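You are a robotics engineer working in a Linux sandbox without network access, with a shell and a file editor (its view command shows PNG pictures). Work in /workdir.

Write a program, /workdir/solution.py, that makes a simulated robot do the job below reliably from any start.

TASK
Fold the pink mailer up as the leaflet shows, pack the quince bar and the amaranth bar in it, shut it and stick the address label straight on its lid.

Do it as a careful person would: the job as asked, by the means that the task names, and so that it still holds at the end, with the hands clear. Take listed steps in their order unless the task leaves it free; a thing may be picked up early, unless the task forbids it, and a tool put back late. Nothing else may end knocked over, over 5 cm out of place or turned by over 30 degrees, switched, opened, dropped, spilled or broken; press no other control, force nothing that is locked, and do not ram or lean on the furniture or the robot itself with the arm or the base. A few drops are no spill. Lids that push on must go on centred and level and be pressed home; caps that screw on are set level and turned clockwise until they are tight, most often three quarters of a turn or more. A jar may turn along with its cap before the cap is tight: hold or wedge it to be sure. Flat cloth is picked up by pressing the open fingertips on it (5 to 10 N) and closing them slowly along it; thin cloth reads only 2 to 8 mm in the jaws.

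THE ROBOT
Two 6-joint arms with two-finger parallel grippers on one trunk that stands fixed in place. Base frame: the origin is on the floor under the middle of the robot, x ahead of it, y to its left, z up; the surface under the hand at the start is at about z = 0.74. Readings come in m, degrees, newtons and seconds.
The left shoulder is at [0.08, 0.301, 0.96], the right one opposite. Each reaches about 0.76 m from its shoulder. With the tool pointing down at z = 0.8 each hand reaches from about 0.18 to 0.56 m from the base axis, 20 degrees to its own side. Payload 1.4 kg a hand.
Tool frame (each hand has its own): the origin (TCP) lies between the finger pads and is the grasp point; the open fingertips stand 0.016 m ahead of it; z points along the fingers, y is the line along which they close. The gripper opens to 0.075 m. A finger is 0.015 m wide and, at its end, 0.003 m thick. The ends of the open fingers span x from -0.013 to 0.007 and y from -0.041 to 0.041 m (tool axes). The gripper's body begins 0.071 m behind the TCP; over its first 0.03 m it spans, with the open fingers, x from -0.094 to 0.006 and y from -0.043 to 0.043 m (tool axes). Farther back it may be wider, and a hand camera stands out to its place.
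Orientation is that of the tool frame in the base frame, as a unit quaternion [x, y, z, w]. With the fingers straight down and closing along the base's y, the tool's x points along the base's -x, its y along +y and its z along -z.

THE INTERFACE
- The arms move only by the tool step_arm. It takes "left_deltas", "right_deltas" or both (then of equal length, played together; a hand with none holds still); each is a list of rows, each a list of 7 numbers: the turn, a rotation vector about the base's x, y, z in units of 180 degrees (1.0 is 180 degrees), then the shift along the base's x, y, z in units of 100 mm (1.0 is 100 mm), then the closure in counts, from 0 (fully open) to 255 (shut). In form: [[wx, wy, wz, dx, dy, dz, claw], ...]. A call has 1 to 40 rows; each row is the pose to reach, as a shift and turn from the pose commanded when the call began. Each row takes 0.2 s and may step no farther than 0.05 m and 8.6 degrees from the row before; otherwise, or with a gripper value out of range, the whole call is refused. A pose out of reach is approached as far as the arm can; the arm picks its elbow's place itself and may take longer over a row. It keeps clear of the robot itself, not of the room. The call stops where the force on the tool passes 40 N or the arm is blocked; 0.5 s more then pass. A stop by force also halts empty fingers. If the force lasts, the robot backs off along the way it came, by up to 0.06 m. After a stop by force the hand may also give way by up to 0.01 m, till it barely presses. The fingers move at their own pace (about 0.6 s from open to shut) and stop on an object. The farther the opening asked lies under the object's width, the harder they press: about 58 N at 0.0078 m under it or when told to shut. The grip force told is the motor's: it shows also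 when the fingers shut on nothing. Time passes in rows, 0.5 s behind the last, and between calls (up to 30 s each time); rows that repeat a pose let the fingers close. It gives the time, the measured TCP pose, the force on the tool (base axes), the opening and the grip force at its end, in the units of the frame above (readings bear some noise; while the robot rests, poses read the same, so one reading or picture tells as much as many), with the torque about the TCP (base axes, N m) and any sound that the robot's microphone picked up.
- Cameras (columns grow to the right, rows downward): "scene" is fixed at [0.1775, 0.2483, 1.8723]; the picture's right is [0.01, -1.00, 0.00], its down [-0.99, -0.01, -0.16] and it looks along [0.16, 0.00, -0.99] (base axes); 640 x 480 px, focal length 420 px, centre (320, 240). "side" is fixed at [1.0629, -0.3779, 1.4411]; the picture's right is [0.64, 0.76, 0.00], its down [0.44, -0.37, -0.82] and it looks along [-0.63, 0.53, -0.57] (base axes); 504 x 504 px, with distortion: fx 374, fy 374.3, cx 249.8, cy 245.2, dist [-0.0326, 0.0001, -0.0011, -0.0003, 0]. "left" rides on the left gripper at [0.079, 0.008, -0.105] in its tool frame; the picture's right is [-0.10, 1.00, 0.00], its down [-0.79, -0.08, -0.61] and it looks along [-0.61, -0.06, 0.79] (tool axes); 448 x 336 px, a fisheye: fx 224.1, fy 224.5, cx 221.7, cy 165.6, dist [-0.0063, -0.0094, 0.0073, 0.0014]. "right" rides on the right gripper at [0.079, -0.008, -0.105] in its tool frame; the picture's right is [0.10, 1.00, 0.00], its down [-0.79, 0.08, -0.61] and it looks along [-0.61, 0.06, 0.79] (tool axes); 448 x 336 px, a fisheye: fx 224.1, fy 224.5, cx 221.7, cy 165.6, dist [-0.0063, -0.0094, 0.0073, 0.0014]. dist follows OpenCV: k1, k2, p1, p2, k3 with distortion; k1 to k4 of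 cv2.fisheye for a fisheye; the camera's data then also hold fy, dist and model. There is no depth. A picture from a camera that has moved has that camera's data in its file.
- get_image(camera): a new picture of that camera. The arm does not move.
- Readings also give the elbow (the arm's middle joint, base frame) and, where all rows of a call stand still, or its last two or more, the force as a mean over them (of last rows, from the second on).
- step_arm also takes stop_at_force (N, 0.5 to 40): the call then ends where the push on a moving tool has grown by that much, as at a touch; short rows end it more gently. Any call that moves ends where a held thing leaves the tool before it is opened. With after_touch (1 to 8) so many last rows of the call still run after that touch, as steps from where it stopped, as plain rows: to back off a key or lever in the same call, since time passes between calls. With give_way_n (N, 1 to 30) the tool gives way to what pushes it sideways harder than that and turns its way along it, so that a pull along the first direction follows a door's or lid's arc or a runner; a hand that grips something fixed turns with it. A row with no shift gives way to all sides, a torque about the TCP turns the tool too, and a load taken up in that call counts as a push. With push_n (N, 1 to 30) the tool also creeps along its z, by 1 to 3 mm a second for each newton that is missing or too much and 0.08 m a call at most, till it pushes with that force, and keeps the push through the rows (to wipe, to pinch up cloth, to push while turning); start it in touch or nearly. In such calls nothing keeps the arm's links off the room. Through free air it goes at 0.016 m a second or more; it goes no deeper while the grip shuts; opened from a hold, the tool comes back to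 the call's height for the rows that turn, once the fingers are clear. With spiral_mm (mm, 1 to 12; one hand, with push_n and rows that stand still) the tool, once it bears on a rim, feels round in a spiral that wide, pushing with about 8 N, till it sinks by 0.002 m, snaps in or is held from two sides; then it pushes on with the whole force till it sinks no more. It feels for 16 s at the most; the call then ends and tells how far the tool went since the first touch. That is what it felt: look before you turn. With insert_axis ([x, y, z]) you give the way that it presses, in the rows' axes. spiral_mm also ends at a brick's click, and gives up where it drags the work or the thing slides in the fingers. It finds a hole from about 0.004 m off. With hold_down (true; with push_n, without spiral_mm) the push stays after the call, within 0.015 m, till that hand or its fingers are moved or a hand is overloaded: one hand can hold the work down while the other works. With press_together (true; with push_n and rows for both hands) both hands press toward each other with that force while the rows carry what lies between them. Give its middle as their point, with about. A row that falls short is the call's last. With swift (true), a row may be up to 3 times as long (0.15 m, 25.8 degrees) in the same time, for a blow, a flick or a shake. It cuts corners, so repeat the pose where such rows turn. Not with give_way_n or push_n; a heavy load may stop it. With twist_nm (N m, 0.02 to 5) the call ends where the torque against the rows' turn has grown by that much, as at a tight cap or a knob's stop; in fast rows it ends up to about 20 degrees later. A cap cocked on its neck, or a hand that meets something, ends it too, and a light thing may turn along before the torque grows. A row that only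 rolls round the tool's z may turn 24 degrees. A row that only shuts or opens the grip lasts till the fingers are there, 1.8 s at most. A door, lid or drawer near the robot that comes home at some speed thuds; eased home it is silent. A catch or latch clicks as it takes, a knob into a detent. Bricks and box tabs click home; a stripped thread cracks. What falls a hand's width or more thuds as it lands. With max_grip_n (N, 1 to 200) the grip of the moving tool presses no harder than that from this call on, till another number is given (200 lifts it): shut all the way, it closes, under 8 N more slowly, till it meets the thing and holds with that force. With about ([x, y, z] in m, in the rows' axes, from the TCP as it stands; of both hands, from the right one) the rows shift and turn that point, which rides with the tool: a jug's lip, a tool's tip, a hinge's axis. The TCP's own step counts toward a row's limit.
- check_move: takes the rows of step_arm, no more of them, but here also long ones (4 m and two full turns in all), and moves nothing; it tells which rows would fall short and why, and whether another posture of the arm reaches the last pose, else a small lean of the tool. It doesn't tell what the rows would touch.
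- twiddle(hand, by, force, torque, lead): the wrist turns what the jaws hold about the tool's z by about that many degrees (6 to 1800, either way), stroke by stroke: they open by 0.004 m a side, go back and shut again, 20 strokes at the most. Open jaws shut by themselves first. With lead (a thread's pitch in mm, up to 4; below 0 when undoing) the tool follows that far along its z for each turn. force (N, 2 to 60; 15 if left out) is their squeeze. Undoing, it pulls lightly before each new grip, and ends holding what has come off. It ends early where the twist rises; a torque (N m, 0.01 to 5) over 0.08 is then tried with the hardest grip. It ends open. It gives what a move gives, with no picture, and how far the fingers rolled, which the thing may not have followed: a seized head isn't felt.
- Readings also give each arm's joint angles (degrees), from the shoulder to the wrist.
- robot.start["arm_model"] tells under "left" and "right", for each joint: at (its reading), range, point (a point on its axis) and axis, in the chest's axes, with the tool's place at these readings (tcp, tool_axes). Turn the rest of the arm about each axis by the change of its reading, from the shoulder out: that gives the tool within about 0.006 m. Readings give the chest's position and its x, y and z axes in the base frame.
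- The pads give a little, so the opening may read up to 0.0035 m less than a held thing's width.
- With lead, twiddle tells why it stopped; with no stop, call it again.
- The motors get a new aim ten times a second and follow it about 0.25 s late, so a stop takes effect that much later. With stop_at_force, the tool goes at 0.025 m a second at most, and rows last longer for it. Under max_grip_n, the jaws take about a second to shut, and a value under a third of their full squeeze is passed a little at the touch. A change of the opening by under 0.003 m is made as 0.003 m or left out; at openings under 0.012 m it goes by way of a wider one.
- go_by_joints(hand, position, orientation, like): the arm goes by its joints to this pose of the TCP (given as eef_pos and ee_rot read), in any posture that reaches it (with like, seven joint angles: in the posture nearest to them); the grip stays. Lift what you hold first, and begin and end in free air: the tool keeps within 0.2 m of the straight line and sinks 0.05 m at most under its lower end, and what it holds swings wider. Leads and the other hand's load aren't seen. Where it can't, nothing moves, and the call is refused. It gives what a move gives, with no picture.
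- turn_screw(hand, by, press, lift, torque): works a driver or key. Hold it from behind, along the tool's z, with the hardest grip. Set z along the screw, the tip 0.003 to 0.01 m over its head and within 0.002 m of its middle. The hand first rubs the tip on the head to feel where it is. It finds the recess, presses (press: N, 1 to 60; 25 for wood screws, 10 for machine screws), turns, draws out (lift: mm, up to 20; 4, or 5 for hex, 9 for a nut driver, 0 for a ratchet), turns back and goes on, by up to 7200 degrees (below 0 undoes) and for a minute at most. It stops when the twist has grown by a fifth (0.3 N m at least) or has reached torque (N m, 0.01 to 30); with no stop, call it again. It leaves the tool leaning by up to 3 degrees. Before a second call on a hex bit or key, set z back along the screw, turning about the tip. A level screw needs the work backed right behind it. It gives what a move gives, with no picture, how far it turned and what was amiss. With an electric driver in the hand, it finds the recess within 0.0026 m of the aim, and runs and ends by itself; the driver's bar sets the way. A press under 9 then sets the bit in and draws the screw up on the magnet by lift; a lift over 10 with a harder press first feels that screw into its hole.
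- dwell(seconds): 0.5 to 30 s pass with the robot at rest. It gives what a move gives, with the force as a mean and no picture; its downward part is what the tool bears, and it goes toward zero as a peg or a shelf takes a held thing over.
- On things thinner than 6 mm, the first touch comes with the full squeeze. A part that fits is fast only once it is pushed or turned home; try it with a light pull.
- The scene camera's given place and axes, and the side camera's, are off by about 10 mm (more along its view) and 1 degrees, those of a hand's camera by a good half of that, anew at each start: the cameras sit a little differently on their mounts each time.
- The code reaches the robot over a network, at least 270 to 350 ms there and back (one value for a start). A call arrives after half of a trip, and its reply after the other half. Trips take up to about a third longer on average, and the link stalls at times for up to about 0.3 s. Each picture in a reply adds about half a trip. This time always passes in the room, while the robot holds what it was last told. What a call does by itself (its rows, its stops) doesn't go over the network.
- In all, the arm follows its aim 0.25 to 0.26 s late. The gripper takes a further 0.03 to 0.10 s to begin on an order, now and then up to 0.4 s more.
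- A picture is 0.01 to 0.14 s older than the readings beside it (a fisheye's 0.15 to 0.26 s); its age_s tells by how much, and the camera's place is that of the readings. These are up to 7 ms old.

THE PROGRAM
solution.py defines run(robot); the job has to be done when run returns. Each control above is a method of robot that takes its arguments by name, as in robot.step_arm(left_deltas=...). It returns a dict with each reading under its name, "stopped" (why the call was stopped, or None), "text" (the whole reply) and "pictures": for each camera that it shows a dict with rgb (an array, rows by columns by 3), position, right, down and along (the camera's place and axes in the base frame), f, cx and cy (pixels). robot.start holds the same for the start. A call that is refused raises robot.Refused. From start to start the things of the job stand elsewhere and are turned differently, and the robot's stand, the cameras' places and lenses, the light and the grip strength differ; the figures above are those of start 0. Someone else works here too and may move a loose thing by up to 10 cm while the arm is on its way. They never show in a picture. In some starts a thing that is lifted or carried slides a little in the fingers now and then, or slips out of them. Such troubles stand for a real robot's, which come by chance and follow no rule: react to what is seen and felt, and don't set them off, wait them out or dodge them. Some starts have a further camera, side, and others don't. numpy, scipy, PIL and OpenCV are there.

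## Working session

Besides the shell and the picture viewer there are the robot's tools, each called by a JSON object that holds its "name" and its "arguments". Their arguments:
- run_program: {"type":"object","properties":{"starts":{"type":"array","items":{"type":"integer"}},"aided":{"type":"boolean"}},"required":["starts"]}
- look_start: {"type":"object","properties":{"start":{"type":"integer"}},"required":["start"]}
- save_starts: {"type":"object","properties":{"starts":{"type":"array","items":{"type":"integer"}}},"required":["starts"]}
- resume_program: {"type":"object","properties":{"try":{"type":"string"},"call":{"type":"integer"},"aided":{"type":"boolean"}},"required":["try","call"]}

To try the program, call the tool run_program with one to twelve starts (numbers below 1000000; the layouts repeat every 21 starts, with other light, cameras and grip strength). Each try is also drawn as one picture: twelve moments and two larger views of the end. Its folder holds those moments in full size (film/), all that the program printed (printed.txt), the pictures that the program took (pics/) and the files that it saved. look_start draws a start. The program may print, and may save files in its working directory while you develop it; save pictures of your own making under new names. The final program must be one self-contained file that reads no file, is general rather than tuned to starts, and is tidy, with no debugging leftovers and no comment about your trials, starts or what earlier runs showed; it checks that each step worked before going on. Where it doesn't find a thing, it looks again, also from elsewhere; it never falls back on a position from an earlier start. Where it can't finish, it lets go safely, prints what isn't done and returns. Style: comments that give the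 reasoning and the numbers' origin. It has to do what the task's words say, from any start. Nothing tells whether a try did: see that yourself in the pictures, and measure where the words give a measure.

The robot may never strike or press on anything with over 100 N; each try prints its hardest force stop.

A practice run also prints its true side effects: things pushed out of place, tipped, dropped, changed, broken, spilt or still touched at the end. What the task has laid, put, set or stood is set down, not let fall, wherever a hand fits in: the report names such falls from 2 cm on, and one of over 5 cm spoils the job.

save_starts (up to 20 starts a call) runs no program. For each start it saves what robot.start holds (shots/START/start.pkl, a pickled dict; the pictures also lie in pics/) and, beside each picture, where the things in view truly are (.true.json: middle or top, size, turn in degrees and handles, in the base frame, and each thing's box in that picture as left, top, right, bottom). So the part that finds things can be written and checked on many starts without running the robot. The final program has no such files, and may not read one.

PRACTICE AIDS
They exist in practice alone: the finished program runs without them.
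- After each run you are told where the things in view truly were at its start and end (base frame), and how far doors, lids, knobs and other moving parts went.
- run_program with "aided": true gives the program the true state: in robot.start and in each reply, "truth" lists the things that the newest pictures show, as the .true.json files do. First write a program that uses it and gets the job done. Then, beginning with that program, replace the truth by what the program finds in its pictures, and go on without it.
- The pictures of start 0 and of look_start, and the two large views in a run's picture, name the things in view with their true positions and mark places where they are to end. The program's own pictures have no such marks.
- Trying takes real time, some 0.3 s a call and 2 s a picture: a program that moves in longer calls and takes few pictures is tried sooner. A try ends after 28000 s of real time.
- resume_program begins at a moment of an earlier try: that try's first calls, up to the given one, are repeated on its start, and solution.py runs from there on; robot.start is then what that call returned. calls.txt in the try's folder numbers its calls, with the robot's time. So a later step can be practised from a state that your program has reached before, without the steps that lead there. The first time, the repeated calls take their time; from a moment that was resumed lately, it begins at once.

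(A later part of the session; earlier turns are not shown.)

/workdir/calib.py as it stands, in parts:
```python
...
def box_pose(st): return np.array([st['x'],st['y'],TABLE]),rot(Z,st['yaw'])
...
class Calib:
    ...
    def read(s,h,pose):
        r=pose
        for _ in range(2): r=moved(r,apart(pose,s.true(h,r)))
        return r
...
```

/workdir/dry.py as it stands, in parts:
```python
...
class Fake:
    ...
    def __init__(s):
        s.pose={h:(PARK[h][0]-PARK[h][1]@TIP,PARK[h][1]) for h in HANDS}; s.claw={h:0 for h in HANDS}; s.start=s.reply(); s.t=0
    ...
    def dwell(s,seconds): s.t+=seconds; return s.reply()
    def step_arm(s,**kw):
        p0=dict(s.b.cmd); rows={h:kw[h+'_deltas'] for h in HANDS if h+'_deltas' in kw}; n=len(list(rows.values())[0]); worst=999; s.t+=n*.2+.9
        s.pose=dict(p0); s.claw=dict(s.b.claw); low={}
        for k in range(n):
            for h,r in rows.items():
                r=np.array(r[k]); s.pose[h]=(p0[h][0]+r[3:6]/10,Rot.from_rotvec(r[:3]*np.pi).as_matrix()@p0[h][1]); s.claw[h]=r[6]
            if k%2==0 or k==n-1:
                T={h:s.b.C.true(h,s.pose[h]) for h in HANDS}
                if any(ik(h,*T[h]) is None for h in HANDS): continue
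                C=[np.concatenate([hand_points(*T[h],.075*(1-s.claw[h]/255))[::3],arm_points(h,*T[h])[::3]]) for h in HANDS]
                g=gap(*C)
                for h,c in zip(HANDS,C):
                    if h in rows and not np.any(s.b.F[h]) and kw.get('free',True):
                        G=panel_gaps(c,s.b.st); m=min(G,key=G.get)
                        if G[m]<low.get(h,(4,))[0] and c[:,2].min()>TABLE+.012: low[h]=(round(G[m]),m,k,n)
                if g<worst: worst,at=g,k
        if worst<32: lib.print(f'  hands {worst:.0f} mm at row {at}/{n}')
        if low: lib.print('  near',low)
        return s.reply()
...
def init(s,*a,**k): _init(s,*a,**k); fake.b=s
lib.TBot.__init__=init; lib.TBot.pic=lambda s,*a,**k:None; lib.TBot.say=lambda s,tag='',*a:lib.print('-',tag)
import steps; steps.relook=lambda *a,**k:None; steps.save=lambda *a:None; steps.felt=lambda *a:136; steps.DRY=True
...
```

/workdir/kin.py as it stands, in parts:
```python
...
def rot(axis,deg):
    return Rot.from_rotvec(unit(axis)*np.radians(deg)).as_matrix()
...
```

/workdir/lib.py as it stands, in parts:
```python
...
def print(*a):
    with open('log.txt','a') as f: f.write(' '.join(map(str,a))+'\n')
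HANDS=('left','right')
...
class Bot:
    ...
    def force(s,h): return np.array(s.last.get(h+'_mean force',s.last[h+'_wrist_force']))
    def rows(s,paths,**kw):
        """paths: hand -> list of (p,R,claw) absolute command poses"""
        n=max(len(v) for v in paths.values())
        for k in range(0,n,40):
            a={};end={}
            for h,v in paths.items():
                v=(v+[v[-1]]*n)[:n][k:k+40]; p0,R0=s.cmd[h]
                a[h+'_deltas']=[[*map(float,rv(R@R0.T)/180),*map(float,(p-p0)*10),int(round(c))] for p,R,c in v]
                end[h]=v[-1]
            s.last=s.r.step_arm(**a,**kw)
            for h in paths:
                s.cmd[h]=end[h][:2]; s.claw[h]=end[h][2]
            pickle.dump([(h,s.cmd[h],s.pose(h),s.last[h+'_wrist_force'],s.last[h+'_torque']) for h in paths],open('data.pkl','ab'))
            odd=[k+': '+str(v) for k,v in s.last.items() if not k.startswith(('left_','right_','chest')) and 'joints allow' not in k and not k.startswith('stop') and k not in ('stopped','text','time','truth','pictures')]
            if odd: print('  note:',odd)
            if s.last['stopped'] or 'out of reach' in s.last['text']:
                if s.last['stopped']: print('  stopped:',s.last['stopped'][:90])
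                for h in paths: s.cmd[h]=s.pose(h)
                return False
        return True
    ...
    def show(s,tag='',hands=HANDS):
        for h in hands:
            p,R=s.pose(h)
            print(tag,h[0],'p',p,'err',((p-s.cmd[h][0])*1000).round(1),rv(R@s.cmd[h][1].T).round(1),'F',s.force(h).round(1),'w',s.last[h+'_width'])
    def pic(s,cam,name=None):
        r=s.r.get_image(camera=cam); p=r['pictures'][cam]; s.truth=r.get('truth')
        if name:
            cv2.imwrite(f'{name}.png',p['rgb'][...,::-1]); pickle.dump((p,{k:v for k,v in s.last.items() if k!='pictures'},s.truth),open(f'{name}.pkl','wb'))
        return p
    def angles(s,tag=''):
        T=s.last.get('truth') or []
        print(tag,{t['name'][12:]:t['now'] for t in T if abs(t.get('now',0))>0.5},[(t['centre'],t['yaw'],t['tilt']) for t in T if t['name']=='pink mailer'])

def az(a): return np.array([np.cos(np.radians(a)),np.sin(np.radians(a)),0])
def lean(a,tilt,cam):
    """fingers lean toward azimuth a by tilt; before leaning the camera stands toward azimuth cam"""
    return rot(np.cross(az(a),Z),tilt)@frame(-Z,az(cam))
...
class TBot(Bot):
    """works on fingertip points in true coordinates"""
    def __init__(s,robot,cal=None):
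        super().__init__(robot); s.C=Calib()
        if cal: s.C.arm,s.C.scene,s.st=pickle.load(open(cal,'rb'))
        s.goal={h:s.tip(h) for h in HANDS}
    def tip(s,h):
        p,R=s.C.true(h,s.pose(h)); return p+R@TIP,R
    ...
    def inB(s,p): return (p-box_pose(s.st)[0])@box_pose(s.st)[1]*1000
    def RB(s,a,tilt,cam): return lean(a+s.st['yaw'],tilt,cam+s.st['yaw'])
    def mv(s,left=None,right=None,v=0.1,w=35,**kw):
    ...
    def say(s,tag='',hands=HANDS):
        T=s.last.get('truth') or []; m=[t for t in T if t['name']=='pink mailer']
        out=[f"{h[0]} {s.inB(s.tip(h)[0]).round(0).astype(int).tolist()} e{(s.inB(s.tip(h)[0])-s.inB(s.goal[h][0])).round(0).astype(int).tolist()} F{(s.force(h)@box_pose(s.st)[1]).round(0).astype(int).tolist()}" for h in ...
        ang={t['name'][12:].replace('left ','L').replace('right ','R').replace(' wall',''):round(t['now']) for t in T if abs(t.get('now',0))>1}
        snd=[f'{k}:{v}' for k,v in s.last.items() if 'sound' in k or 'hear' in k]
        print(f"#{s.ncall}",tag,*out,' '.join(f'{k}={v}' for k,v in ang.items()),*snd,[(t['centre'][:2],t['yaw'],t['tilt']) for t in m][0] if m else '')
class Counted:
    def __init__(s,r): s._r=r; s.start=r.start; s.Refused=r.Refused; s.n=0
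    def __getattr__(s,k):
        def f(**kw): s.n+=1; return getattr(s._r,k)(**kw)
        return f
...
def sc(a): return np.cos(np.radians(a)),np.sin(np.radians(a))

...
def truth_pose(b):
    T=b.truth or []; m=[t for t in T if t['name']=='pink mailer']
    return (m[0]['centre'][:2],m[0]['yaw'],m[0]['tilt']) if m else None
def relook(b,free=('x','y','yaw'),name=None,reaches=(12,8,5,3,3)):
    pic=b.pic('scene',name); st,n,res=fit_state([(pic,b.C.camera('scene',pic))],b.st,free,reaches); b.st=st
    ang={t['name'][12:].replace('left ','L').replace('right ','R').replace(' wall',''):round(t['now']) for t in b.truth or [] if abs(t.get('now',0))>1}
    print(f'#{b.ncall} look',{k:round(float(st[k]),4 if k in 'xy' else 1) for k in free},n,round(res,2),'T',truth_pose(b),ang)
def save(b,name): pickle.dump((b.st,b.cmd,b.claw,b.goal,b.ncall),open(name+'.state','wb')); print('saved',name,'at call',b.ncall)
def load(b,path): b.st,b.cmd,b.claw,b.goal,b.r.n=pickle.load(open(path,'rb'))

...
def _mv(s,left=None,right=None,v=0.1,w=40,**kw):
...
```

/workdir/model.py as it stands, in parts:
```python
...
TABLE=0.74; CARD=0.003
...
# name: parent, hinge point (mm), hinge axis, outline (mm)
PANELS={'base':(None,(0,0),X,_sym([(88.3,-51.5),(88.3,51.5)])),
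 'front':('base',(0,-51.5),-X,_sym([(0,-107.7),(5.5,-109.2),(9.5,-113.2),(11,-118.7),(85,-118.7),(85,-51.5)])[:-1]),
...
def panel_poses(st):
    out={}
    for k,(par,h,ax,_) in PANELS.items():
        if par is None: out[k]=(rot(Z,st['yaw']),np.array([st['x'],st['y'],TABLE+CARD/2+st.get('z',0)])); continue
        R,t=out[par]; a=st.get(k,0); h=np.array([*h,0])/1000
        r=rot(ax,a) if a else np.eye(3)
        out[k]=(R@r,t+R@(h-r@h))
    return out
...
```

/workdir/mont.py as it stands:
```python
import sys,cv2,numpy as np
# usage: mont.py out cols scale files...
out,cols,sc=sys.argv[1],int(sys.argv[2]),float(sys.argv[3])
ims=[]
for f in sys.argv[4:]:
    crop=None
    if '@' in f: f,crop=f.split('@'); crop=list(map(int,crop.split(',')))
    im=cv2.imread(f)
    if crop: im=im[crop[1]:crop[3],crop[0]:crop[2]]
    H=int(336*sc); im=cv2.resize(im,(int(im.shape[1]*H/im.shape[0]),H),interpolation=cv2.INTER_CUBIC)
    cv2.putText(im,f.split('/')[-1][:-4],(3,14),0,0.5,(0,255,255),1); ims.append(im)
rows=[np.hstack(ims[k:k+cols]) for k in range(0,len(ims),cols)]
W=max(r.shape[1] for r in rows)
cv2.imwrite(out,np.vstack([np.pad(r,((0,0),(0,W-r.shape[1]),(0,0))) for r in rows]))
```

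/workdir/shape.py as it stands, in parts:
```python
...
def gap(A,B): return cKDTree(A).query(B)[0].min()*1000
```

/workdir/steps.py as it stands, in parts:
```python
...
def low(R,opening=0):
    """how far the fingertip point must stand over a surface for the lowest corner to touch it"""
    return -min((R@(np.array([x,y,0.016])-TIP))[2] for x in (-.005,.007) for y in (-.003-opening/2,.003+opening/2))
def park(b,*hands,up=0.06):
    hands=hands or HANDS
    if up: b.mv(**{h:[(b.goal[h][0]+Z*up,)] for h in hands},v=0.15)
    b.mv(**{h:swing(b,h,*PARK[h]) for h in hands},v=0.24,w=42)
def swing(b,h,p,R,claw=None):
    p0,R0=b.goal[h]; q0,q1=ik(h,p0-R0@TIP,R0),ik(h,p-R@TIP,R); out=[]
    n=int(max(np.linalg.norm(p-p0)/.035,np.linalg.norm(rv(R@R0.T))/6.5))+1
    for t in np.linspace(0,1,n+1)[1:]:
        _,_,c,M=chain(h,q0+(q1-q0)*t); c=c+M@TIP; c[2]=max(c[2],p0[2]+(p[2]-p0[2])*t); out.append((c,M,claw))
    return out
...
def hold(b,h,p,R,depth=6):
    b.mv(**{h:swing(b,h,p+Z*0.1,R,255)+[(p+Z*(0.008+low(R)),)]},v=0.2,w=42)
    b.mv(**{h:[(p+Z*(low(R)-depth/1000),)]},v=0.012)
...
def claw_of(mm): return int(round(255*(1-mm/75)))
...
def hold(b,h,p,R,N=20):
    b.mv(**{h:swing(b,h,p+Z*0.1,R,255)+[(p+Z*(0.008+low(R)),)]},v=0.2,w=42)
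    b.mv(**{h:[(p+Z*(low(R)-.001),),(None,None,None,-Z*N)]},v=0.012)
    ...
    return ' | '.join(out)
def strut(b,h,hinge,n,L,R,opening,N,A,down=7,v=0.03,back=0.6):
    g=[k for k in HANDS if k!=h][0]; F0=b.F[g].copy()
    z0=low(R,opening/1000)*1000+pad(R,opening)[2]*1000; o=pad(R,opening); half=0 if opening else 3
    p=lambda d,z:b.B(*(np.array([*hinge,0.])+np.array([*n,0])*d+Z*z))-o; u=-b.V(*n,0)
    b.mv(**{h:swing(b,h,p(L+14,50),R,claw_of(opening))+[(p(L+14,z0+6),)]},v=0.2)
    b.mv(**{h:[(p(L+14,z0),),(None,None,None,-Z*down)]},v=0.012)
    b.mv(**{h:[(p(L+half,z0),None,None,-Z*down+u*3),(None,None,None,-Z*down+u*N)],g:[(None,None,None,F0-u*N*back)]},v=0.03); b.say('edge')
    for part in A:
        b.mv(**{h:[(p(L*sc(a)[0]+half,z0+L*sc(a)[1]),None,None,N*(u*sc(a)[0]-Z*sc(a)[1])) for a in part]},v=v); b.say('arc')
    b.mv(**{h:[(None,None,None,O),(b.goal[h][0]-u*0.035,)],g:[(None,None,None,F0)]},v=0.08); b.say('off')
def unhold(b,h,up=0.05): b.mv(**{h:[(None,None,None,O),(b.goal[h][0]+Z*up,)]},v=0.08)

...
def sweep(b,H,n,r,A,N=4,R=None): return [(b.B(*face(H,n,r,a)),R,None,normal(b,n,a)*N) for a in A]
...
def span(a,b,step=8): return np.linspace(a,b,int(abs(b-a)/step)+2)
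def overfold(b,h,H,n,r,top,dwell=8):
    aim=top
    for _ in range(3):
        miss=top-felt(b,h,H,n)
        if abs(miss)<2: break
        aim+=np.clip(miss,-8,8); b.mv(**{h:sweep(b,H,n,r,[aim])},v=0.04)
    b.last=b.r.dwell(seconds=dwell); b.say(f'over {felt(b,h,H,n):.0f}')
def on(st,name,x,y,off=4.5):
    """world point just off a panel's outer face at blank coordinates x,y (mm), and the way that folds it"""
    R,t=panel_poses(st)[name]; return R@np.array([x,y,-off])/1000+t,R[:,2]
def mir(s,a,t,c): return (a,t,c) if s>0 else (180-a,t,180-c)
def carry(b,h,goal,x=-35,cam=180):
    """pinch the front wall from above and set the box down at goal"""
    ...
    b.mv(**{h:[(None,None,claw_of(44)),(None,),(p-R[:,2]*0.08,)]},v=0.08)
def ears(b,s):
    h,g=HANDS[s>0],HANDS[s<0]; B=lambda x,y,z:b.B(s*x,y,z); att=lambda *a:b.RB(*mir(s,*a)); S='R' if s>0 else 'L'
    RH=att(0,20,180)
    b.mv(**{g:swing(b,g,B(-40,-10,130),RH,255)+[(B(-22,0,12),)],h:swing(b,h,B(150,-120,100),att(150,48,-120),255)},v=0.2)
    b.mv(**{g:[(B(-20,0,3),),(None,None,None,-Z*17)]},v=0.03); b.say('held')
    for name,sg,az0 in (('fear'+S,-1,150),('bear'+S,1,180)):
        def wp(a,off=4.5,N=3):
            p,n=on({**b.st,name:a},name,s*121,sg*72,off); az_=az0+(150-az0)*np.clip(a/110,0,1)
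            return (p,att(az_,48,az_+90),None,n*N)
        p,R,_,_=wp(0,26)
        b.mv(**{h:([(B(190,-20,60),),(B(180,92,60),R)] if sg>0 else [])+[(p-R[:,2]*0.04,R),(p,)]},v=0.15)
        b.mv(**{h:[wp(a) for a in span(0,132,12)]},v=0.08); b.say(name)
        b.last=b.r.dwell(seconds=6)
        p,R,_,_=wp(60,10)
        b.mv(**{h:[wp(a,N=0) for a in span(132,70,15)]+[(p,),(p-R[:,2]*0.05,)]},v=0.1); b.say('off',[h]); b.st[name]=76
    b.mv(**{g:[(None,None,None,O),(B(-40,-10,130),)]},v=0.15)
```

```bash
cd /workdir && R=$(ls -d runs/* | tail -1); cat $R/log.txt; python mont.py tmp/m.png 3 1.0 $R/A.png@220,110,500,350 $R/E1.png@220,110,500,350 $R/E2.png@220,110,500,350
```

```text
#66 pinch l [-36, -53, 42] e[-1, -2, 0] F[1, -2, 0] front=90 Lfront ear=-1 back=64 Rfront ear=-1 ([0.398, 0.022], -5.0, 0)
0.0022
#67 carried l [-68, 75, 42] e[1, -2, 0] F[2, -1, 0] front=88 Lfront ear=-1 back=64 Rfront ear=-1 ([0.39, 0.067], -90.0, 1)
#71 look {'x': 0.3871, 'y': 0.0683, 'yaw': -89.8, 'front': 80.8, 'back': 64.1, 'lid': 1.2} 185 0.21 T ([0.39, 0.068], -90.0, 0) {'Lfront ear': -1}
saved A at call 71
#73 held l [-22, -6, 0] e[-2, -6, -3] F[-2, -2, 26] r [154, -121, 102] e[4, -1, 2] F[0, -1, 2] front=80 back=64 Lfront ear=-1 Rfront ear=-1 ([0.39, 0.068], -90.0, 0)
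  note: ["right hand out of reach, approached as far as the arm can: row 4 (row 4: the arm would meet the robot's body; short by 0.019 m and 0.0 degrees)"]
#75 fearR l [-22, -6, 0] e[-2, -6, -3] F[-1, -1, 26] r [64, -30, 25] e[0, -5, -1] F[2, 3, 0] Rfront ear=137 front=72 back=64 Lfront ear=-1 ([0.39, 0.068], -90.0, 0)
#77 off r [146, -47, 57] e[2, 0, -2] F[-2, 1, -5] front=72 back=64 Rfront ear=81 Lfront ear=-1 ([0.39, 0.068], -90.0, 0)
#79 bearR l [-22, -6, 0] e[-2, -6, -3] F[0, 0, 26] r [65, 39, 34] e[1, 5, 1] F[3, -3, 2] Rback ear=127 front=72 Rfront ear=81 back=56 Lfront ear=-1 ([0.39, 0.068], -90.0, 0)
#81 off r [148, 28, 63] e[1, 2, -1] F[-1, 3, -2] front=72 back=56 Rback ear=74 Rfront ear=81 Lfront ear=-1 ([0.39, 0.068], -90.0, 0)
#85 look {'x': 0.387, 'y': 0.0682, 'yaw': -89.8, 'front': 72.3, 'back': 55.4, 'lid': 2.5, 'fearR': 76.0, 'bearR': 73.8} 215 0.2 T ([0.39, 0.068], -90.0, 0) {'Lfront ear': -1}
#87 held l [-149, -121, 101] e[1, -1, 1] F[0, 1, 1] r [27, -1, 0] e[7, -1, -3] F[1, 1, 26] back=56 front=72 Rfront ear=81 Rback ear=74 Lfront ear=-1 ([0.39, 0.068], -90.0, 0)
  note: ["left hand out of reach, approached as far as the arm can: row 3 (row 3: the arm would meet the robot's body; short by 0.015 m and 0.0 degrees)"]
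  note: ["left hand out of reach, approached as far as the arm can: row 1 (row 1: the arm would meet the robot's body; short by 0.014 m and 1.0 degrees)"]
#89 fearL l [-146, -102, 53] e[0, 0, 0] F[0, -2, 0] r [27, -1, 0] e[7, -1, -3] F[0, -1, 27] back=56 Lfront ear=-1 front=72 Rfront ear=81 Rback ear=74 ([0.39, 0.068], -90.0, 0)
#91 off l [-145, -50, 62] e[-1, 1, -1] F[1, 0, -3] Lfront ear=16 front=80 Rfront ear=81 back=57 Rback ear=74 ([0.401, 0.064], -96.0, 0)
#93 bearL l [-63, 44, 37] e[2, 5, 2] F[-2, -5, 3] r [30, 5, 0] e[10, 5, -3] F[1, 0, 26] Lback ear=-2 front=80 Rfront ear=81 back=57 Lfront ear=16 Rback ear=74 ([0.401, 0.064], -96.0, 0)
#95 off l [-148, 32, 65] e[0, 1, -1] F[1, -1, -2] front=80 Rfront ear=81 back=57 Rback ear=74 Lfront ear=16 Lback ear=-2 ([0.401, 0.064], -96.0, 0)
#99 look {'x': 0.3978, 'y': 0.0647, 'yaw': -95.9, 'front': 72.3, 'back': 56.5, 'lid': 2.4, 'fearL': 76.0, 'bearL': 2.2} 202 0.2 T ([0.401, 0.064], -96.0, 0) {'Lfront ear': 16}
saved E at call 99
```

View /workdir/tmp/m.png

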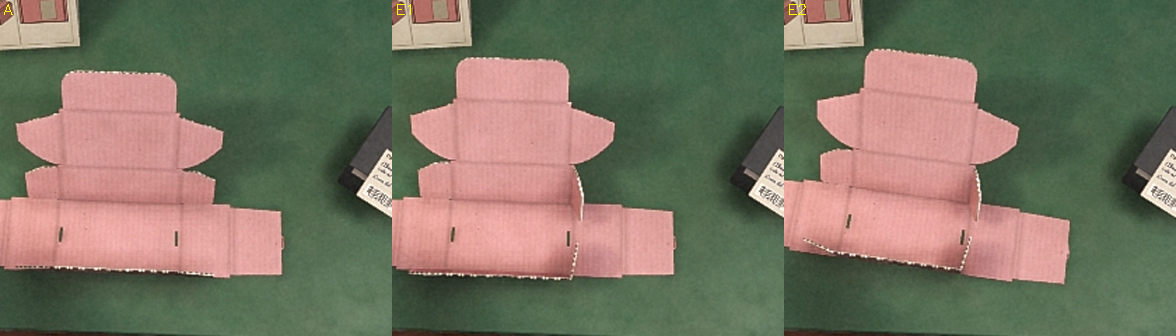

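```bash
cd /workdir && python - <<'E'
s=open('/workdir/dry.py').read()
s=s.replace("                g=gap(*C)\n","""                g=gap(*C)
                for h,c in zip(HANDS,C):
                    if h in rows and ((c[:,0]<.172)&(c[:,2]<.925)).any(): low[h+' slab']=(round(c[c[:,2]<.925,0].min(),3),k,n)
""",1)
s=s.replace("if h in rows and not np.any(s.b.F[h]) and kw.get('free',True):","if h in rows and not np.any(s.b.F[h]) and not getattr(s.b,'pushing',False):")
s=s.replace("lib.TBot.pic=","_mv=lib.TBot.mv\ndef mv(s,left=None,right=None,**k):\n    s.pushing=any(len(q)>3 and q[3] is not None for q in (left or [])+(right or [])); return _mv(s,left,right,**k)\nlib.TBot.mv=mv\nlib.TBot.pic=")
open('/workdir/dry.py','w').write(s)
s=open('/workdir/steps.py').read()
s=s[:s.index('def ears(b,s):')]+'''def upright(b,s,lam): return rot(b.V(0,s,0),lam)@b.RB(90,20,270)
def brace(b,s,**other):
    g=HANDS[s<0]
    b.mv(**{g:swing(b,g,b.B(-55*s,-45,130),upright(b,-s,10),255)+[(b.B(-38*s,-5,14),)]},**other,v=0.2)
    b.mv(**{g:[(b.B(-36*s,-2,3),),(None,None,None,-Z*14)]},v=0.03); b.say('held')
def unbrace(b,s): b.mv(**{HANDS[s<0]:[(None,None,None,O),(b.B(-55*s,-45,130),)]},v=0.15)
def ears(b,s):
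    h=HANDS[s>0]; B=lambda x,y,z:b.B(s*x,y,z); att=lambda *a:b.RB(*mir(s,*a)); S='R' if s>0 else 'L'
    brace(b,s,**{h:swing(b,h,B(170,-92,100),att(180,48,270),255)})
    for name,sg in (('fear'+S,-1),('bear'+S,1)):
        def wp(a,off=4.5,N=3):
            p,n=on({**b.st,name:a},name,s*121,sg*72,off); az_=180-30*np.clip(a/110,0,1)
            return (p,att(az_,48,az_+90),None,n*N)
        p,R,_,_=wp(0,26)
        b.mv(**{h:([(B(190,-20,60),),(B(180,92,60),R)] if sg>0 else [])+[(p-R[:,2]*0.04,R),(p,)]},v=0.15)
        b.mv(**{h:[wp(a) for a in span(0,132,12)]},v=0.08); b.say(name)
        b.last=b.r.dwell(seconds=5)
        p,R,_,_=wp(60,10)
        b.mv(**{h:[wp(a,N=0) for a in span(132,70,15)]+[(p,),(p-R[:,2]*0.05,)]},v=0.1); b.say('off',[h]); b.st[name]=76
    unbrace(b,s)
def walls(b):
    B=b.B
    hold(b,'left',B(25,75,3),b.RB(-75,25,180),17); b.say('hold')
    strut(b,'right',(30,51.5),(0,-1),167,b.RB(90,6,180),60,10,[(1,*range(4,53,4))],v=.12,down=9,wait=2)
    b.mv(right=[(B(30,-160,70),),(B(30,-160,18),b.RB(86,45,180),255),(B(30,-88,18),)],v=0.1); b.say('prop')
    unhold(b,'left',0.08)
    b.mv(left=[(B(0,10,85),b.RB(-70,20,180))]); b.mv(left=[(B(0,10,3),),(None,None,None,-Z*16)],v=0.04); b.say('base')
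    F=((30,-51.5),(0,-1)); K=((10,51.5),(0,1))
    b.mv(right=sweep(b,*F,50,span(25,48)),v=0.08); b.say('front')
    b.mv(right=sweep(b,*F,50,span(48,20),0)+[(B(30,-140,20),),(B(30,-140,70),),(B(-15,-95,80),b.RB(88,47,180))],v=0.1)
    unhold(b,'left',0.12); b.mv(left=[(B(10,150,190),),(B(10,310,190),b.RB(-68,66,195))],v=0.2)
    b.st.update(front=22,back=25); relook(b,('x','y','yaw','front','back'),'V')
    b.mv(right=[(B(-15,-34,16),)],left=[(B(10,300,45),)],v=0.15); b.mv(right=[(B(-15,-30,5),),(None,None,None,-Z*17)],v=0.03); b.say('held')
    b.mv(left=[(B(10,250,45),)]+[p for a,r in ((20,205),(28,195),(40,160),(52,135),(58,95),(64,52)) for p in sweep(b,*K,r,[a],200/r)],v=0.1); b.say('spiral')
    b.mv(left=sweep(b,*K,52,span(68,85))+sweep(b,*K,52,[92],R=b.RB(-76,55,192))+sweep(b,*K,52,[100],R=b.RB(-85,42,190))+sweep(b,*K,52,span(108,135)),v=0.08); b.say('back')
    overfold(b,'left',*K,52,138)
    b.mv(left=sweep(b,*K,52,span(135,100),0)+sweep(b,*K,52,[80],0,R=b.RB(-76,55,192))+[(B(10,130,45),),(B(10,160,80),)],v=0.1); b.say('off')
    b.st.update(back=78); unhold(b,'right',0.06); RH=b.RB(-40,6,180)
    b.mv(right=[(B(40,-150,70),b.RB(88,48,170)),(B(40,-150,14),)],left=[(B(-40,170,180),b.RB(-50,40,170)),(B(-60,110,255),b.RB(-35,30,160)),(B(-40,10,255),),(B(-25,0,130),RH),(B(-25,22,14),)],v=0.15)
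    b.mv(left=[(B(-25,24,3),),(None,None,None,-Z*16)],v=0.03); b.say('held')
    F=((35,-51.5),(0,-1))
    b.mv(right=[(B(35,-100,14),)]+sweep(b,*F,48,span(25,133)),v=0.08); b.say('front')
    overfold(b,'right',*F,48,135)
    b.mv(right=sweep(b,*F,48,span(133,70),0)+[(B(35,-110,50),),(B(35,-130,90),)],v=0.1)
    unhold(b,'left',0.1); b.st.update(front=80); b.mv(left=[(B(-40,0,170),b.RB(-35,15,170)),(B(-50,0,255),b.RB(-35,30,160)),(B(-80,140,255),)],v=0.15); park(b,up=0)
def side(b,s):
    h=HANDS[s>0]; B=lambda x,y,z:b.B(s*x,y,z); att=lambda *a:b.RB(*mir(s,*a)); y=-18
    brace(b,s)
    strut(b,h,(s*88.3,-25),(s,0),139.5,att(180,6,270),60,7,[(1,*range(4,53,4))],v=.12,down=8,wait=2)
    b.mv(**{h:[(B(250,y,70),),(B(250,y,22),upright(b,s,45),255),(B(200,y,22),)]},v=0.12); b.say('under')
    b.mv(**{h:sweep(b,(s*88.3,y),(s,0),113,span(20,88),2)},v=0.1); b.say('up')
    def wp(beta,r,lam,w,N=4):
        c,n=sc(beta); lead=np.array([86-r*c+3*n,y,69+r*n+3*c]); mid=lead+(w/2)*np.array([sc(lam)[0],0,-sc(lam)[1]])
        return (B(*mid),upright(b,s,lam),claw_of(w),b.V(-s*n,0,-c)*N)
    for part in ([(80,45,45,0),(60,45,45,25),(40,44,45,52),(20,42,45,66)],[(0,42,32,58),(-15,42,24,52),(-30,42,15,46)],[(-45,43,8,38),(-60,44,0,28),(-75,45,0,18)]):
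        b.mv(**{h:[wp(*q) for q in part]},v=0.05); b.say('roll'); b.pic('side',f'roll{s}_{part[-1][0]}')
    b.mv(**{h:[(B(85,y,24),upright(b,s,0),255,O),(None,)]},v=0.05); b.say('shut'); print(b.last[h+'_width'],b.last['text'][-200:])
    b.last=b.r.dwell(seconds=5)
    b.mv(**{h:[(None,None,claw_of(40)),(None,),(B(85,y-35,120),)]},v=0.08); b.say('open'); unbrace(b,s)
'''
s=s.replace("def strut(b,h,hinge,n,L,R,opening,N,A,down=7,v=0.03,back=0.6):","def strut(b,h,hinge,n,L,R,opening,N,A,down=7,v=0.03,back=0.6,wait=0):")
s=s.replace("    b.mv(**{h:[(None,None,None,O),(b.goal[h][0]-u*0.035,)]","    if wait: b.last=b.r.dwell(seconds=wait); b.say('wait',[h])\n    b.mv(**{h:[(None,None,None,O),(b.goal[h][0]-u*0.035,)]")
open('/workdir/steps.py','w').write(s)
E
cat > solution.py <<'E'
import sys; sys.path.insert(0,'/workdir')
from steps import *
POSE=('x','y','yaw','front','back','lid')
def run(robot):
    b=TBot(Counted(robot),'/workdir/cal_2.pkl'); B=b.B
    load(b,'/workdir/runs/013_start2/B.state'); park(b,up=0.03)
    walls(b); relook(b,POSE)
    b.mv(left=[(B(-200,100,230),b.RB(-35,20,160)),(B(-150,-40,190),)],v=0.2)
    carry(b,'left',(0.385,0.07,-90)); park(b,'left',up=0.03)
    relook(b,POSE,'A'); save(b,'A')
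    ears(b,1); ears(b,-1); park(b,up=0.03); relook(b,POSE+('fearL','bearL','fearR','bearR'),'E2'); save(b,'E')
    side(b,1); park(b,up=0.03); relook(b,POSE,'S1'); save(b,'S1')
E
python dry.py
```

```text
- hold | edge | arc | wait | off | prop | base | front
  low margin left 0 row 10/11 [ 28.  48.  70.  88. -62.  35.] | held | spiral | back | over 136 | off
  near {'left': (0, 'lid', 21, 22)} | held | front | over 136
  near {'left': (-1, 'front', 8, 11)} | pinch
0.0
  near {'left': (-1, 'wingL', 17, 18)} | carried
  near {'left': (-1, 'front', 0, 9)} | held
  near {'right': (1, 'fearR', 4, 5)} | fearR | off | bearR | off | held | fearL | off | bearL | off | held | edge | arc | wait | off | under | up | roll | roll | roll | shut
0.0 
  near {'right': (-1, 'fearR', 0, 11)} | open
 time 276
```

```bash
cd /workdir && sed -i "s/(B(10,310,190),b.RB(-68,66,195))\],v=0.2)/(B(0,320,160),b.RB(-55,62,205))],v=0.2)/; s/left=\[(B(10,300,45),)\],v=0.15)/left=[(B(10,300,45),b.RB(-68,66,195))],v=0.15)/" steps.py && python dry.py | head -2
```

```text
- hold | edge | arc | wait | off | prop | base | front | held | spiral | back | over 136 | off
  near {'left': (0, 'lid', 21, 22)} | held | front | over 136
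```

{"name": "resume_program", "arguments": {"try": "013_start2", "call": 23, "aided": true}}

```text
start 2: the program ran to its end; ended at 344 s after 93 calls; force stops 0; side effects: none; picture: runs/028_start2/film.png
truly, at the start (base frame, m): pink mailer middle [0.375, -0.019, 0.741], turned -68.0 degrees; quince bar middle [0.354, 0.323, 0.75], turned 17.0 degrees; pink mailer inside top [0.378, -0.018, 0.743], turned -68.0 degrees; amaranth bar middle [0.543, 0.259, 0.749], turned -116.0 degrees; address label middle [0.458, -0.297, 0.815], turned -123.0 degrees; pink mailer front wall middle [0.296, -0.051, 0.741], turned to 0.0 degrees (shut 90.0, open 0.0); pink mailer right front ear middle [0.337, -0.15, 0.741], turned to -0.0 degrees (shut 90.0, open 0.0); pink mailer left inner wall middle [0.301, 0.163, 0.741], turned to -0.0 degrees (shut 90.0, open 0.0); pink mailer left wall top middle [0.315, 0.129, 0.741], turned to -0.0 degrees (shut 90.0, open 0.0); pink mailer right outer wall middle [0.421, -0.133, 0.741], turned to -0.0 degrees (shut 90.0, open 0.0); pink mailer left outer wall middle [0.329, 0.094, 0.741], turned to -0.0 degrees (shut 90.0, open 0.0); pink mailer right wall top middle [0.435, -0.167, 0.741], turned to -0.0 degrees (shut 90.0, open 0.0); pink mailer left back ear middle [0.412, 0.112, 0.741], turned to 0.0 degrees (shut 90.0, open 0.0); pink mailer left front ear middle [0.256, 0.049, 0.741], turned to -0.0 degrees (shut 90.0, open 0.0); pink mailer right inner wall middle [0.448, -0.201, 0.741], turned to -0.0 degrees (shut 90.0, open 0.0); pink mailer right back ear middle [0.493, -0.088, 0.741], turned to 0.0 degrees (shut 90.0, open 0.0)
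truly, at the end (base frame, m): pink mailer middle [0.485, 0.181, 0.749], turned -23.0 degrees; quince bar middle [0.356, 0.467, 0.75], turned 0.0 degrees; pink mailer inside top [0.487, 0.185, 0.75], turned -23.0 degrees; amaranth bar middle [0.491, 0.474, 0.749], turned -171.0 degrees; address label middle [0.458, -0.297, 0.815], turned -123.0 degrees; pink mailer left lid wing middle [0.456, 0.375, 0.757], turned to 0.0 degrees (shut 90.0, open 0.0); pink mailer left inner wall middle [0.304, 0.258, 0.749], turned to -0.0 degrees (shut 90.0, open 0.0); pink mailer left back ear middle [0.418, 0.3, 0.746], turned to 0.0 degrees (shut 90.0, open 0.0); pink mailer left wall top middle [0.338, 0.243, 0.749], turned to 0.0 degrees (shut 90.0, open 0.0); label feeder middle [0.494, -0.321, 0.777], turned -123.0 degrees; pink mailer left outer wall middle [0.372, 0.229, 0.749], turned to 0.1 degrees (shut 90.0, open 0.0); pink mailer tuck flap middle [0.581, 0.409, 0.766], turned to 0.0 degrees (shut 90.0, open 0.0); pink mailer lid middle [0.55, 0.336, 0.757], turned to -1.3 degrees (shut 90.0, open 0.0); pink mailer left front ear middle [0.355, 0.149, 0.77], turned to -0.8 degrees (shut 90.0, open 0.0); pink mailer back wall middle [0.518, 0.259, 0.746], turned to 16.4 degrees (shut 90.0, open 0.0)
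truly, parts that move: pink mailer front wall turns from 90 (shut) to 0 (open) degrees: 0 at the start, 0 to 49.2 on the way, 17.3 at the end; pink mailer right front ear turns from 90 (shut) to 0 (open) degrees: -0 at the start, -0 to 0.1 on the way, 0.1 at the end; pink mailer left inner wall turns from 90 (shut) to 0 (open) degrees: -0 at the start, -0 to -0 on the way, -0 at the end; pink mailer left wall top turns from 90 (shut) to 0 (open) degrees: -0 at the start, -0 to 0.1 on the way, 0 at the end; pink mailer right outer wall turns from 90 (shut) to 0 (open) degrees: -0 at the start, -0 to 4.3 on the way, 0 at the end; pink mailer left outer wall turns from 90 (shut) to 0 (open) degrees: -0 at the start, -0 to 2.5 on the way, 0.1 at the end; pink mailer right wall top turns from 90 (shut) to 0 (open) degrees: -0 at the start, -0 to 0.2 on the way, -0 at the end; pink mailer left back ear turns from 90 (shut) to 0 (open) degrees: 0 at the start, 0 to 0.1 on the way, 0 at the end
```

```bash
cd /workdir && R=$(ls -d runs/* | tail -1); cut -c1-230 $R/log.txt | sed 's/ F\[[^]]*\]//g'; python mont.py tmp/m.png 4 0.9 $R/E2.png@200,110,480,350 $R/roll1_20.png@100,120,340,360 $R/roll1_-75.png@100,120,340,360 $R/S1.png@200,110,480,350
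```

```text
#27 hold l [22, 74, -1] e[-3, -1, -4] r [-103, -566, 214] e[0, -4, 4]  ([0.4, 0.029], -6.0, 0)
#30 edge l [22, 71, 0] e[-3, -4, -4] r [28, -86, 3] e[-2, 0, 0]  ([0.399, 0.027], -6.0, 0)
#31 arc l [22, 71, 0] e[-3, -4, -4] r [28, -27, 132] e[-2, -6, -3] back=46 front=9 Router=4 ([0.401, 0.043], -6.0, 46)
#32 wait r [28, -27, 132] e[-2, -5, -3] back=46 front=9 Router=4 ([0.401, 0.043], -6.0, 46)
#33 off l [22, 73, 0] e[-3, -2, -4] r [30, -59, 136] e[0, -3, 1] back=15 Router=3 Louter=2 ([0.4, 0.029], -6.0, 15)
#34 prop l [22, 73, 0] e[-3, -2, -4] r [31, -91, 21] e[1, -3, 3] back=19 Router=3 ([0.4, 0.03], -6.0, 19)
#37 base l [-3, 6, 0] e[-3, -4, -3] r [32, -95, 16] e[2, -7, -2] front=34 back=18 ([0.4, 0.027], -5.0, 0)
#38 front l [-3, 6, 0] e[-3, -4, -3] r [31, -88, 39] e[1, 0, 3] front=49 back=18 ([0.4, 0.027], -5.0, 0)
#42 look {'x': 0.3992, 'y': 0.0303, 'yaw': -5.3, 'front': 44.5, 'back': -2.8} 218 0.38 T ([0.4, 0.03], -5.0, 18) {'front': 22, 'back': 18}
#44 held l [9, 300, 45] e[-1, 0, 0] r [-18, -38, -1] e[-3, -8, -6] front=16 lid=-2 back=15 ([0.417, 0.111], -8.0, 14)
#45 spiral l [7, 74, 52] e[-3, -5, 6] r [-18, -38, 0] e[-3, -8, -5] front=16 back=15 lid=-2 ([0.417, 0.111], -8.0, 14)
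#46 back l [8, 15, 40] e[-2, -3, -1] r [-18, -38, 0] e[-3, -8, -5] front=16 back=15 ([0.417, 0.111], -8.0, 14)
#47 over 138 l [8, 15, 40] e[-2, -3, -2] r [-18, -38, 0] e[-3, -8, -5] front=16 back=15 ([0.417, 0.111], -8.0, 14)
#48 off l [8, 160, 79] e[-2, 0, -1] r [-18, -38, 0] e[-3, -8, -5] front=16 back=15 lid=-2 ([0.417, 0.111], -8.0, 14)
#51 held l [-28, 23, 1] e[-3, -1, -2] r [41, -152, 16] e[1, -2, 2] front=11 Louter=2 back=16 Router=2 ([0.417, 0.108], -8.0, 11)
#52 front l [-28, 23, 1] e[-3, -1, -2] r [34, -24, 40] e[-1, -2, 1] front=11 Louter=2 back=16 Router=2 ([0.417, 0.108], -8.0, 11)
#55 over 136 l [-28, 23, 1] e[-3, -1, -2] r [34, -22, 36] e[-1, -2, -2] front=11 Louter=2 back=16 Router=2 ([0.417, 0.108], -8.0, 11)
#60 look {'x': 0.4193, 'y': 0.005, 'yaw': 0.5, 'front': 80.0, 'back': 73.9, 'lid': -16.6} 12 0.17 T ([0.417, 0.111], -8.0, 14) {'lid': -1, 'back': 15}
#63 pinch l [-37, -52, 42] e[-2, 0, 0] front=16 back=15 ([0.417, 0.111], -8.0, 14)
0.0
#64 carried l [-87, 100, 43] e[-2, -1, 1] front=17 back=16 ([0.442, 0.179], -30.0, 13)
#68 look {'x': 0.3326, 'y': 0.0584, 'yaw': -108.5, 'front': 77.7, 'back': 73.9, 'lid': -16.6} 16 0.3 T ([0.462, 0.184], -27.0, 13) {'lid': -1, 'back': 16}
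saved A at call 68
  low margin right 4 row 26/27 [ 32. -16. 171. -16.  29.  63.]
#70 held l [-35, -6, 0] e[1, -4, -3] r [173, -92, 104] e[3, 0, 4] front=17 back=16 ([0.464, 0.185], -28.0, 10)
  low margin right 3 row 0/5 [ 32.  -5. 172. -28.  29.  64.]
  note: ["right hand out of reach, approached as far as the arm can: row 1 (row 1: the arm would meet the robot's body; short by 0.004 m and 0.0 degrees)"]
  low margin right 4 row 0/18 [ 32.  -2. 171. -31.  29.  63.]
  note: ["right hand out of reach, approached as far as the arm can: row 4 (row 4: the arm would meet the robot's body; short by 0.009 m and 0.0 degrees)"]
#72 fearR l [-35, -6, 0] e[1, -4, -3] r [138, -73, 52] e[0, 0, 0] front=17 back=16 ([0.464, 0.185], -27.0, 10)
  low margin right 2 row 13/14 [ 34.   9. 173. -49.  14.  80.]
  note: ["right hand out of reach, approached as far as the arm can: row 1 (row 1: the arm would meet the robot's body; short by 0.016 m and 6.0 degrees)"]
#74 off r [138, -72, 51] e[0, 0, 0] front=17 back=16 ([0.464, 0.185], -28.0, 10)
#76 bearR l [-35, -6, 0] e[1, -4, -3] r [59, 42, 35] e[-6, 13, 6] front=17 back=16 ([0.464, 0.185], -28.0, 10)
#78 off r [146, 29, 59] e[-1, 7, -3] front=17 back=16 ([0.464, 0.185], -28.0, 10)
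#81 held l [-168, -92, 98] e[2, 0, -2] r [40, 2, 1] e[4, 4, -2] front=17 back=16 lid=-1 ([0.464, 0.185], -28.0, 11)
#83 fearL l [-57, -36, 28] e[7, -10, 0] r [40, 2, 1] e[4, 4, -2] front=17 back=16 lid=-1 ([0.481, 0.18], -22.0, 4)
#85 off l [-145, -41, 60] e[2, 0, 0] front=17 back=16 lid=-1 ([0.485, 0.182], -23.0, 8)
  low margin left -3 row 5/10 [  1.  78.  31.  91. -43.  28.]
  note: ['left hand out of reach, approached as far as the arm can: row 6 (row 6: joint 4 at its end (1 is at the shoulder); short by 0.003 m and 1.0 degrees)']
#87 bearL l [-63, 32, 34] e[1, 3, 4] r [40, 2, 0] e[4, 4, -3] front=17 back=16 ([0.485, 0.181], -23.0, 5)
#89 off l [-147, 20, 62] e[1, -2, 0] front=17 back=16 lid=-1 ([0.485, 0.181], -23.0, 8)
#93 look {'x': 0.3535, 'y': 0.0391, 'yaw': -106.8, 'front': 77.7, 'back': 80.7, 'lid': -12.1, 'fearL': 76.0, 'bearL': 76.0, 'fearR': 76.0, 'bearR': 76.0} 11 0.07 T ([0.485, 0.181], -23.0, 8) {'lid': -1, 'back': 16}
saved E at call 93
#95 held l [-40, -9, 1] e[-4, -7, -2] r [572, 59, 205] e[3, 7, -5] front=17 back=16 ([0.485, 0.181], -23.0, 8)
#98 edge l [-38, -9, 1] e[-2, -7, -2] r [209, -21, 2] e[11, 4, -2] front=17 back=16 ([0.485, 0.181], -23.0, 8)
#99 arc l [-38, -9, 1] e[-2, -7, -2] r [130, -13, 111] e[-14, 12, -3] front=17 back=16 ([0.485, 0.181], -23.0, 8)
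#100 wait r [130, -13, 111] e[-14, 12, -3] front=17 back=16 ([0.485, 0.181], -23.0, 8)
#101 off l [-39, -9, 1] e[-3, -7, -2] r [180, -19, 111] e[1, 6, -3] front=17 back=16 ([0.485, 0.181], -23.0, 8)
  low margin right -2 row 9/13 [ -7.  20. 177. -51.  37.  33.]
  note: ["right hand out of reach, approached as far as the arm can: row 8 (row 8: the arm would meet the robot's body; short by 0.004 m and 4.0 degrees)"]
#102 under l [-39, -9, 1] e[-3, -7, -2] r [252, -12, 39] e[0, 0, 0] front=17 back=16 ([0.485, 0.181], -23.0, 8)
#103 up l [-39, -9, 1] e[-3, -7, -2] r [88, -18, 119] e[-9, 0, 5] front=17 back=16 ([0.485, 0.181], -23.0, 8)
  note: ["right hand out of reach, approached as far as the arm can: row 9 (row 9: the arm would meet the robot's body; short by 0.006 m and 0.0 degrees)"]
#104 roll l [-39, -9, 1] e[-3, -7, -2] r [74, -23, 63] e[0, 0, 0] front=17 back=16 ([0.485, 0.181], -23.0, 8)
#106 roll l [-39, -9, 1] e[-3, -7, -2] r [89, -23, 35] e[19, -5, -10] front=17 back=16 ([0.485, 0.181], -23.0, 8)
#108 roll l [-39, -9, 1] e[-3, -7, -2] r [105, -23, 22] e[24, -5, -4] front=17 back=16 ([0.485, 0.181], -23.0, 8)
#110 shut l [-39, -9, 1] e[-3, -7, -2] r [87, -19, 22] e[2, -1, -2] front=17 back=16 ([0.485, 0.181], -23.0, 8)
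0.0 w: [0.161, -0.185, 1.188]
right joints allow a turn about the tool's z of: [50.0, -20.0]
chest position: [-0.0003, -0.0001, 0.96]
chest axes: [[1.0, 0.0, 0.0002], [0.0, 1.0, 0.0], [-0.0002, 0.0, 1.0]]
#112 open l [-39, -9, 1] e[-3, -7, -2] r [87, -52, 118] e[2, 1, -2] front=17 back=16 ([0.485, 0.181], -23.0, 8)
#116 look {'x': 0.3489, 'y': 0.0383, 'yaw': -108.9, 'front': 83.0, 'back': 80.3, 'lid': -12.9} 10 0.06 T ([0.485, 0.181], -23.0, 8) {'lid': -1, 'back': 16}
saved S1 at call 116
```

View /workdir/tmp/m.png

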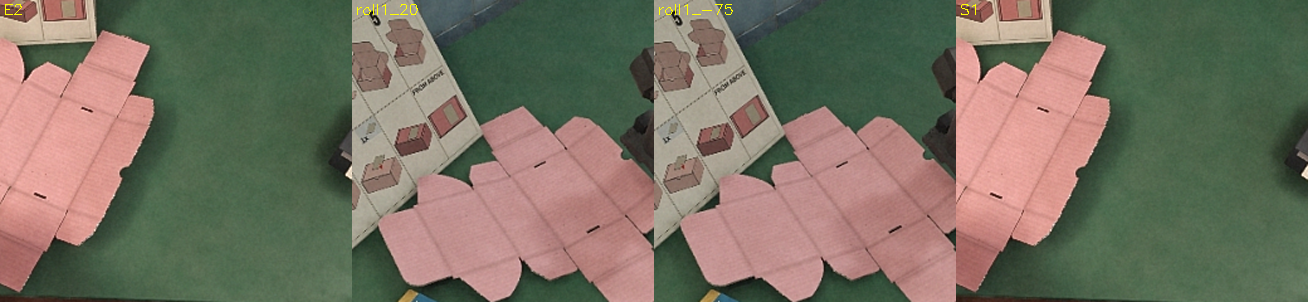

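```bash
cd /workdir && python - <<'E'
s=open('/workdir/lib.py').read()
a=s.index("        out=[f\"{h[0]} {s.inB"); e=s.index("class Counted")
s=s[:a]+'''        out=[]
        for h in hands:
            q=s.inB(s.tip(h)[0]); e=q-s.inB(s.goal[h][0]); F=s.force(h)@box_pose(s.st)[1]; f=lambda v:','.join(str(int(round(x))) for x in v)
            if q[2]<200 and np.hypot(*q[:2])<330: out.append(f"{h[0]} {f(q)}"+(f" e{f(e)}" if abs(e).max()>4.5 else '')+(f" F{f(F)}" if np.linalg.norm(F)>9 and not np.any(s.F[h]) else ''))
        s.seen=getattr(s,'seen',{}); ang=[]
        for t in T:
            k=t['name'][12:].replace('left ','L').replace('right ','R').replace(' wall','').replace('front ear','fear').replace('back ear','bear').replace('lid wing','wing')
            if 'now' in t and abs(t['now']-s.seen.get(k,0))>2.5: s.seen[k]=t['now']; ang.append(f"{k}={t['now']:.0f}")
        snd=[f'{k}:{v}' for k,v in s.last.items() if 'sound' in k or 'hear' in k]; off=''
        if m:
            d=s.inB(np.array(m[0]['centre'])); dy=(m[0]['yaw']-s.st['yaw']+90)%180-90
            if max(abs(d[:2]).max(),abs(dy),m[0]['tilt'])>2.5: off=f"box off {d[0]:.0f},{d[1]:.0f} yaw {dy:.0f} tilt {m[0]['tilt']}"
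        print(f"#{s.ncall}",tag,*out,*ang,*snd,off)
        if m and getattr(s,'guard',True) and m[0]['tilt']<20 and (abs(d[:2]).max()>18 or abs(dy)>12) and tag!='carried': raise SystemExit
'''+s[e:]
s=s.replace("    def __init__(s,robot,cal=None):\n","    def __init__(s,robot,cal=None):\n        s.F={h:np.zeros(3) for h in HANDS}\n")
s=s.replace("""print(f'#{b.ncall} look',{k:round(float(st[k]),4 if k in 'xy' else 1) for k in free},n,round(res,2),'T',truth_pose(b),ang)""","""print(f'#{b.ncall} look',*[f"{k}={st[k]*(1000 if k in 'xy' else 1):.0f}" for k in free],n,round(res,2),'T',truth_pose(b))""")
s=s.replace("pickle.dump((b.st,b.cmd,b.claw,b.goal,b.ncall)","pickle.dump((b.st,b.cmd,b.claw,b.goal,b.ncall,b.F)").replace("b.st,b.cmd,b.claw,b.goal,b.r.n=pickle.load(open(path,'rb'))","b.st,b.cmd,b.claw,b.goal,b.r.n,b.F=(*pickle.load(open(path,'rb')),b.F)[:6]")
s=s.replace("if odd: print('  note:',odd)","if odd: print('  note:',str(odd).replace('approached as far as the arm can','')[:170])")
open('/workdir/lib.py','w').write(s)
s=open('/workdir/model.py').read()
s=s.replace("        if par is None: out[k]=(rot(Z,st['yaw']),np.array([st['x'],st['y'],TABLE+CARD/2+st.get('z',0)])); continue\n        R,t=out[par]; a=st.get(k,0); h=np.array([*h,0])/1000",
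"        R,t=out[par] if par else (rot(Z,st['yaw']),np.array([st['x'],st['y'],TABLE+CARD/2+st.get('z',0)]))\n        a=st.get(k,0); h=np.array([*h,0])/1000")
s=s.replace("'base':(None,(0,0),X,","'base':(None,(0,51.5),-X,")
open('/workdir/model.py','w').write(s)
s=open('/workdir/steps.py').read()
a=s.index("    b.mv(left=[(B(0,10,85)"); e=s.index("    b.mv(left=[(B(10,250,45),)]")
s=s[:a]+'''    b.mv(left=[(B(45,12,85),b.RB(-70,25,180))]); b.mv(left=[(B(45,12,3),),(None,None,None,-Z*16)],v=0.04); b.say('base')
    F=((30,-51.5),(0,-1)); K=((0,51.5),(0,1))
    b.mv(right=sweep(b,*F,50,span(25,48)),v=0.08); b.say('front')
    b.mv(right=sweep(b,*F,50,span(48,20),0)+[(B(30,-140,20),),(B(30,-140,70),),(B(-40,-85,70),b.RB(80,47,170)),(B(-40,-36,14),)],v=0.12)
    b.mv(right=[(B(-40,-32,5),),(None,None,None,-Z*17)],v=0.03); b.say('held')
    b.mv(left=[(None,None,None,O),(B(30,50,110),),(B(10,150,160),),(B(0,320,140),b.RB(-55,62,205)),(B(0,300,45),b.RB(-68,66,195))],v=0.2)
    b.st.update(front=22,back=18); relook(b,('x','y','yaw','front','back'),'V')
'''+s[e:].replace("B(10,250,45)","B(0,250,45)")
open('/workdir/steps.py','w').write(s)
E
python dry.py | head -3
```

```text
- hold | edge | arc | wait | off | prop | base | front | held | spiral | back | over 136 | off
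  near {'left': (0, 'lid', 21, 22)} | held | front | over 136
  near {'left': (-1, 'front', 8, 11)} | pinch
```

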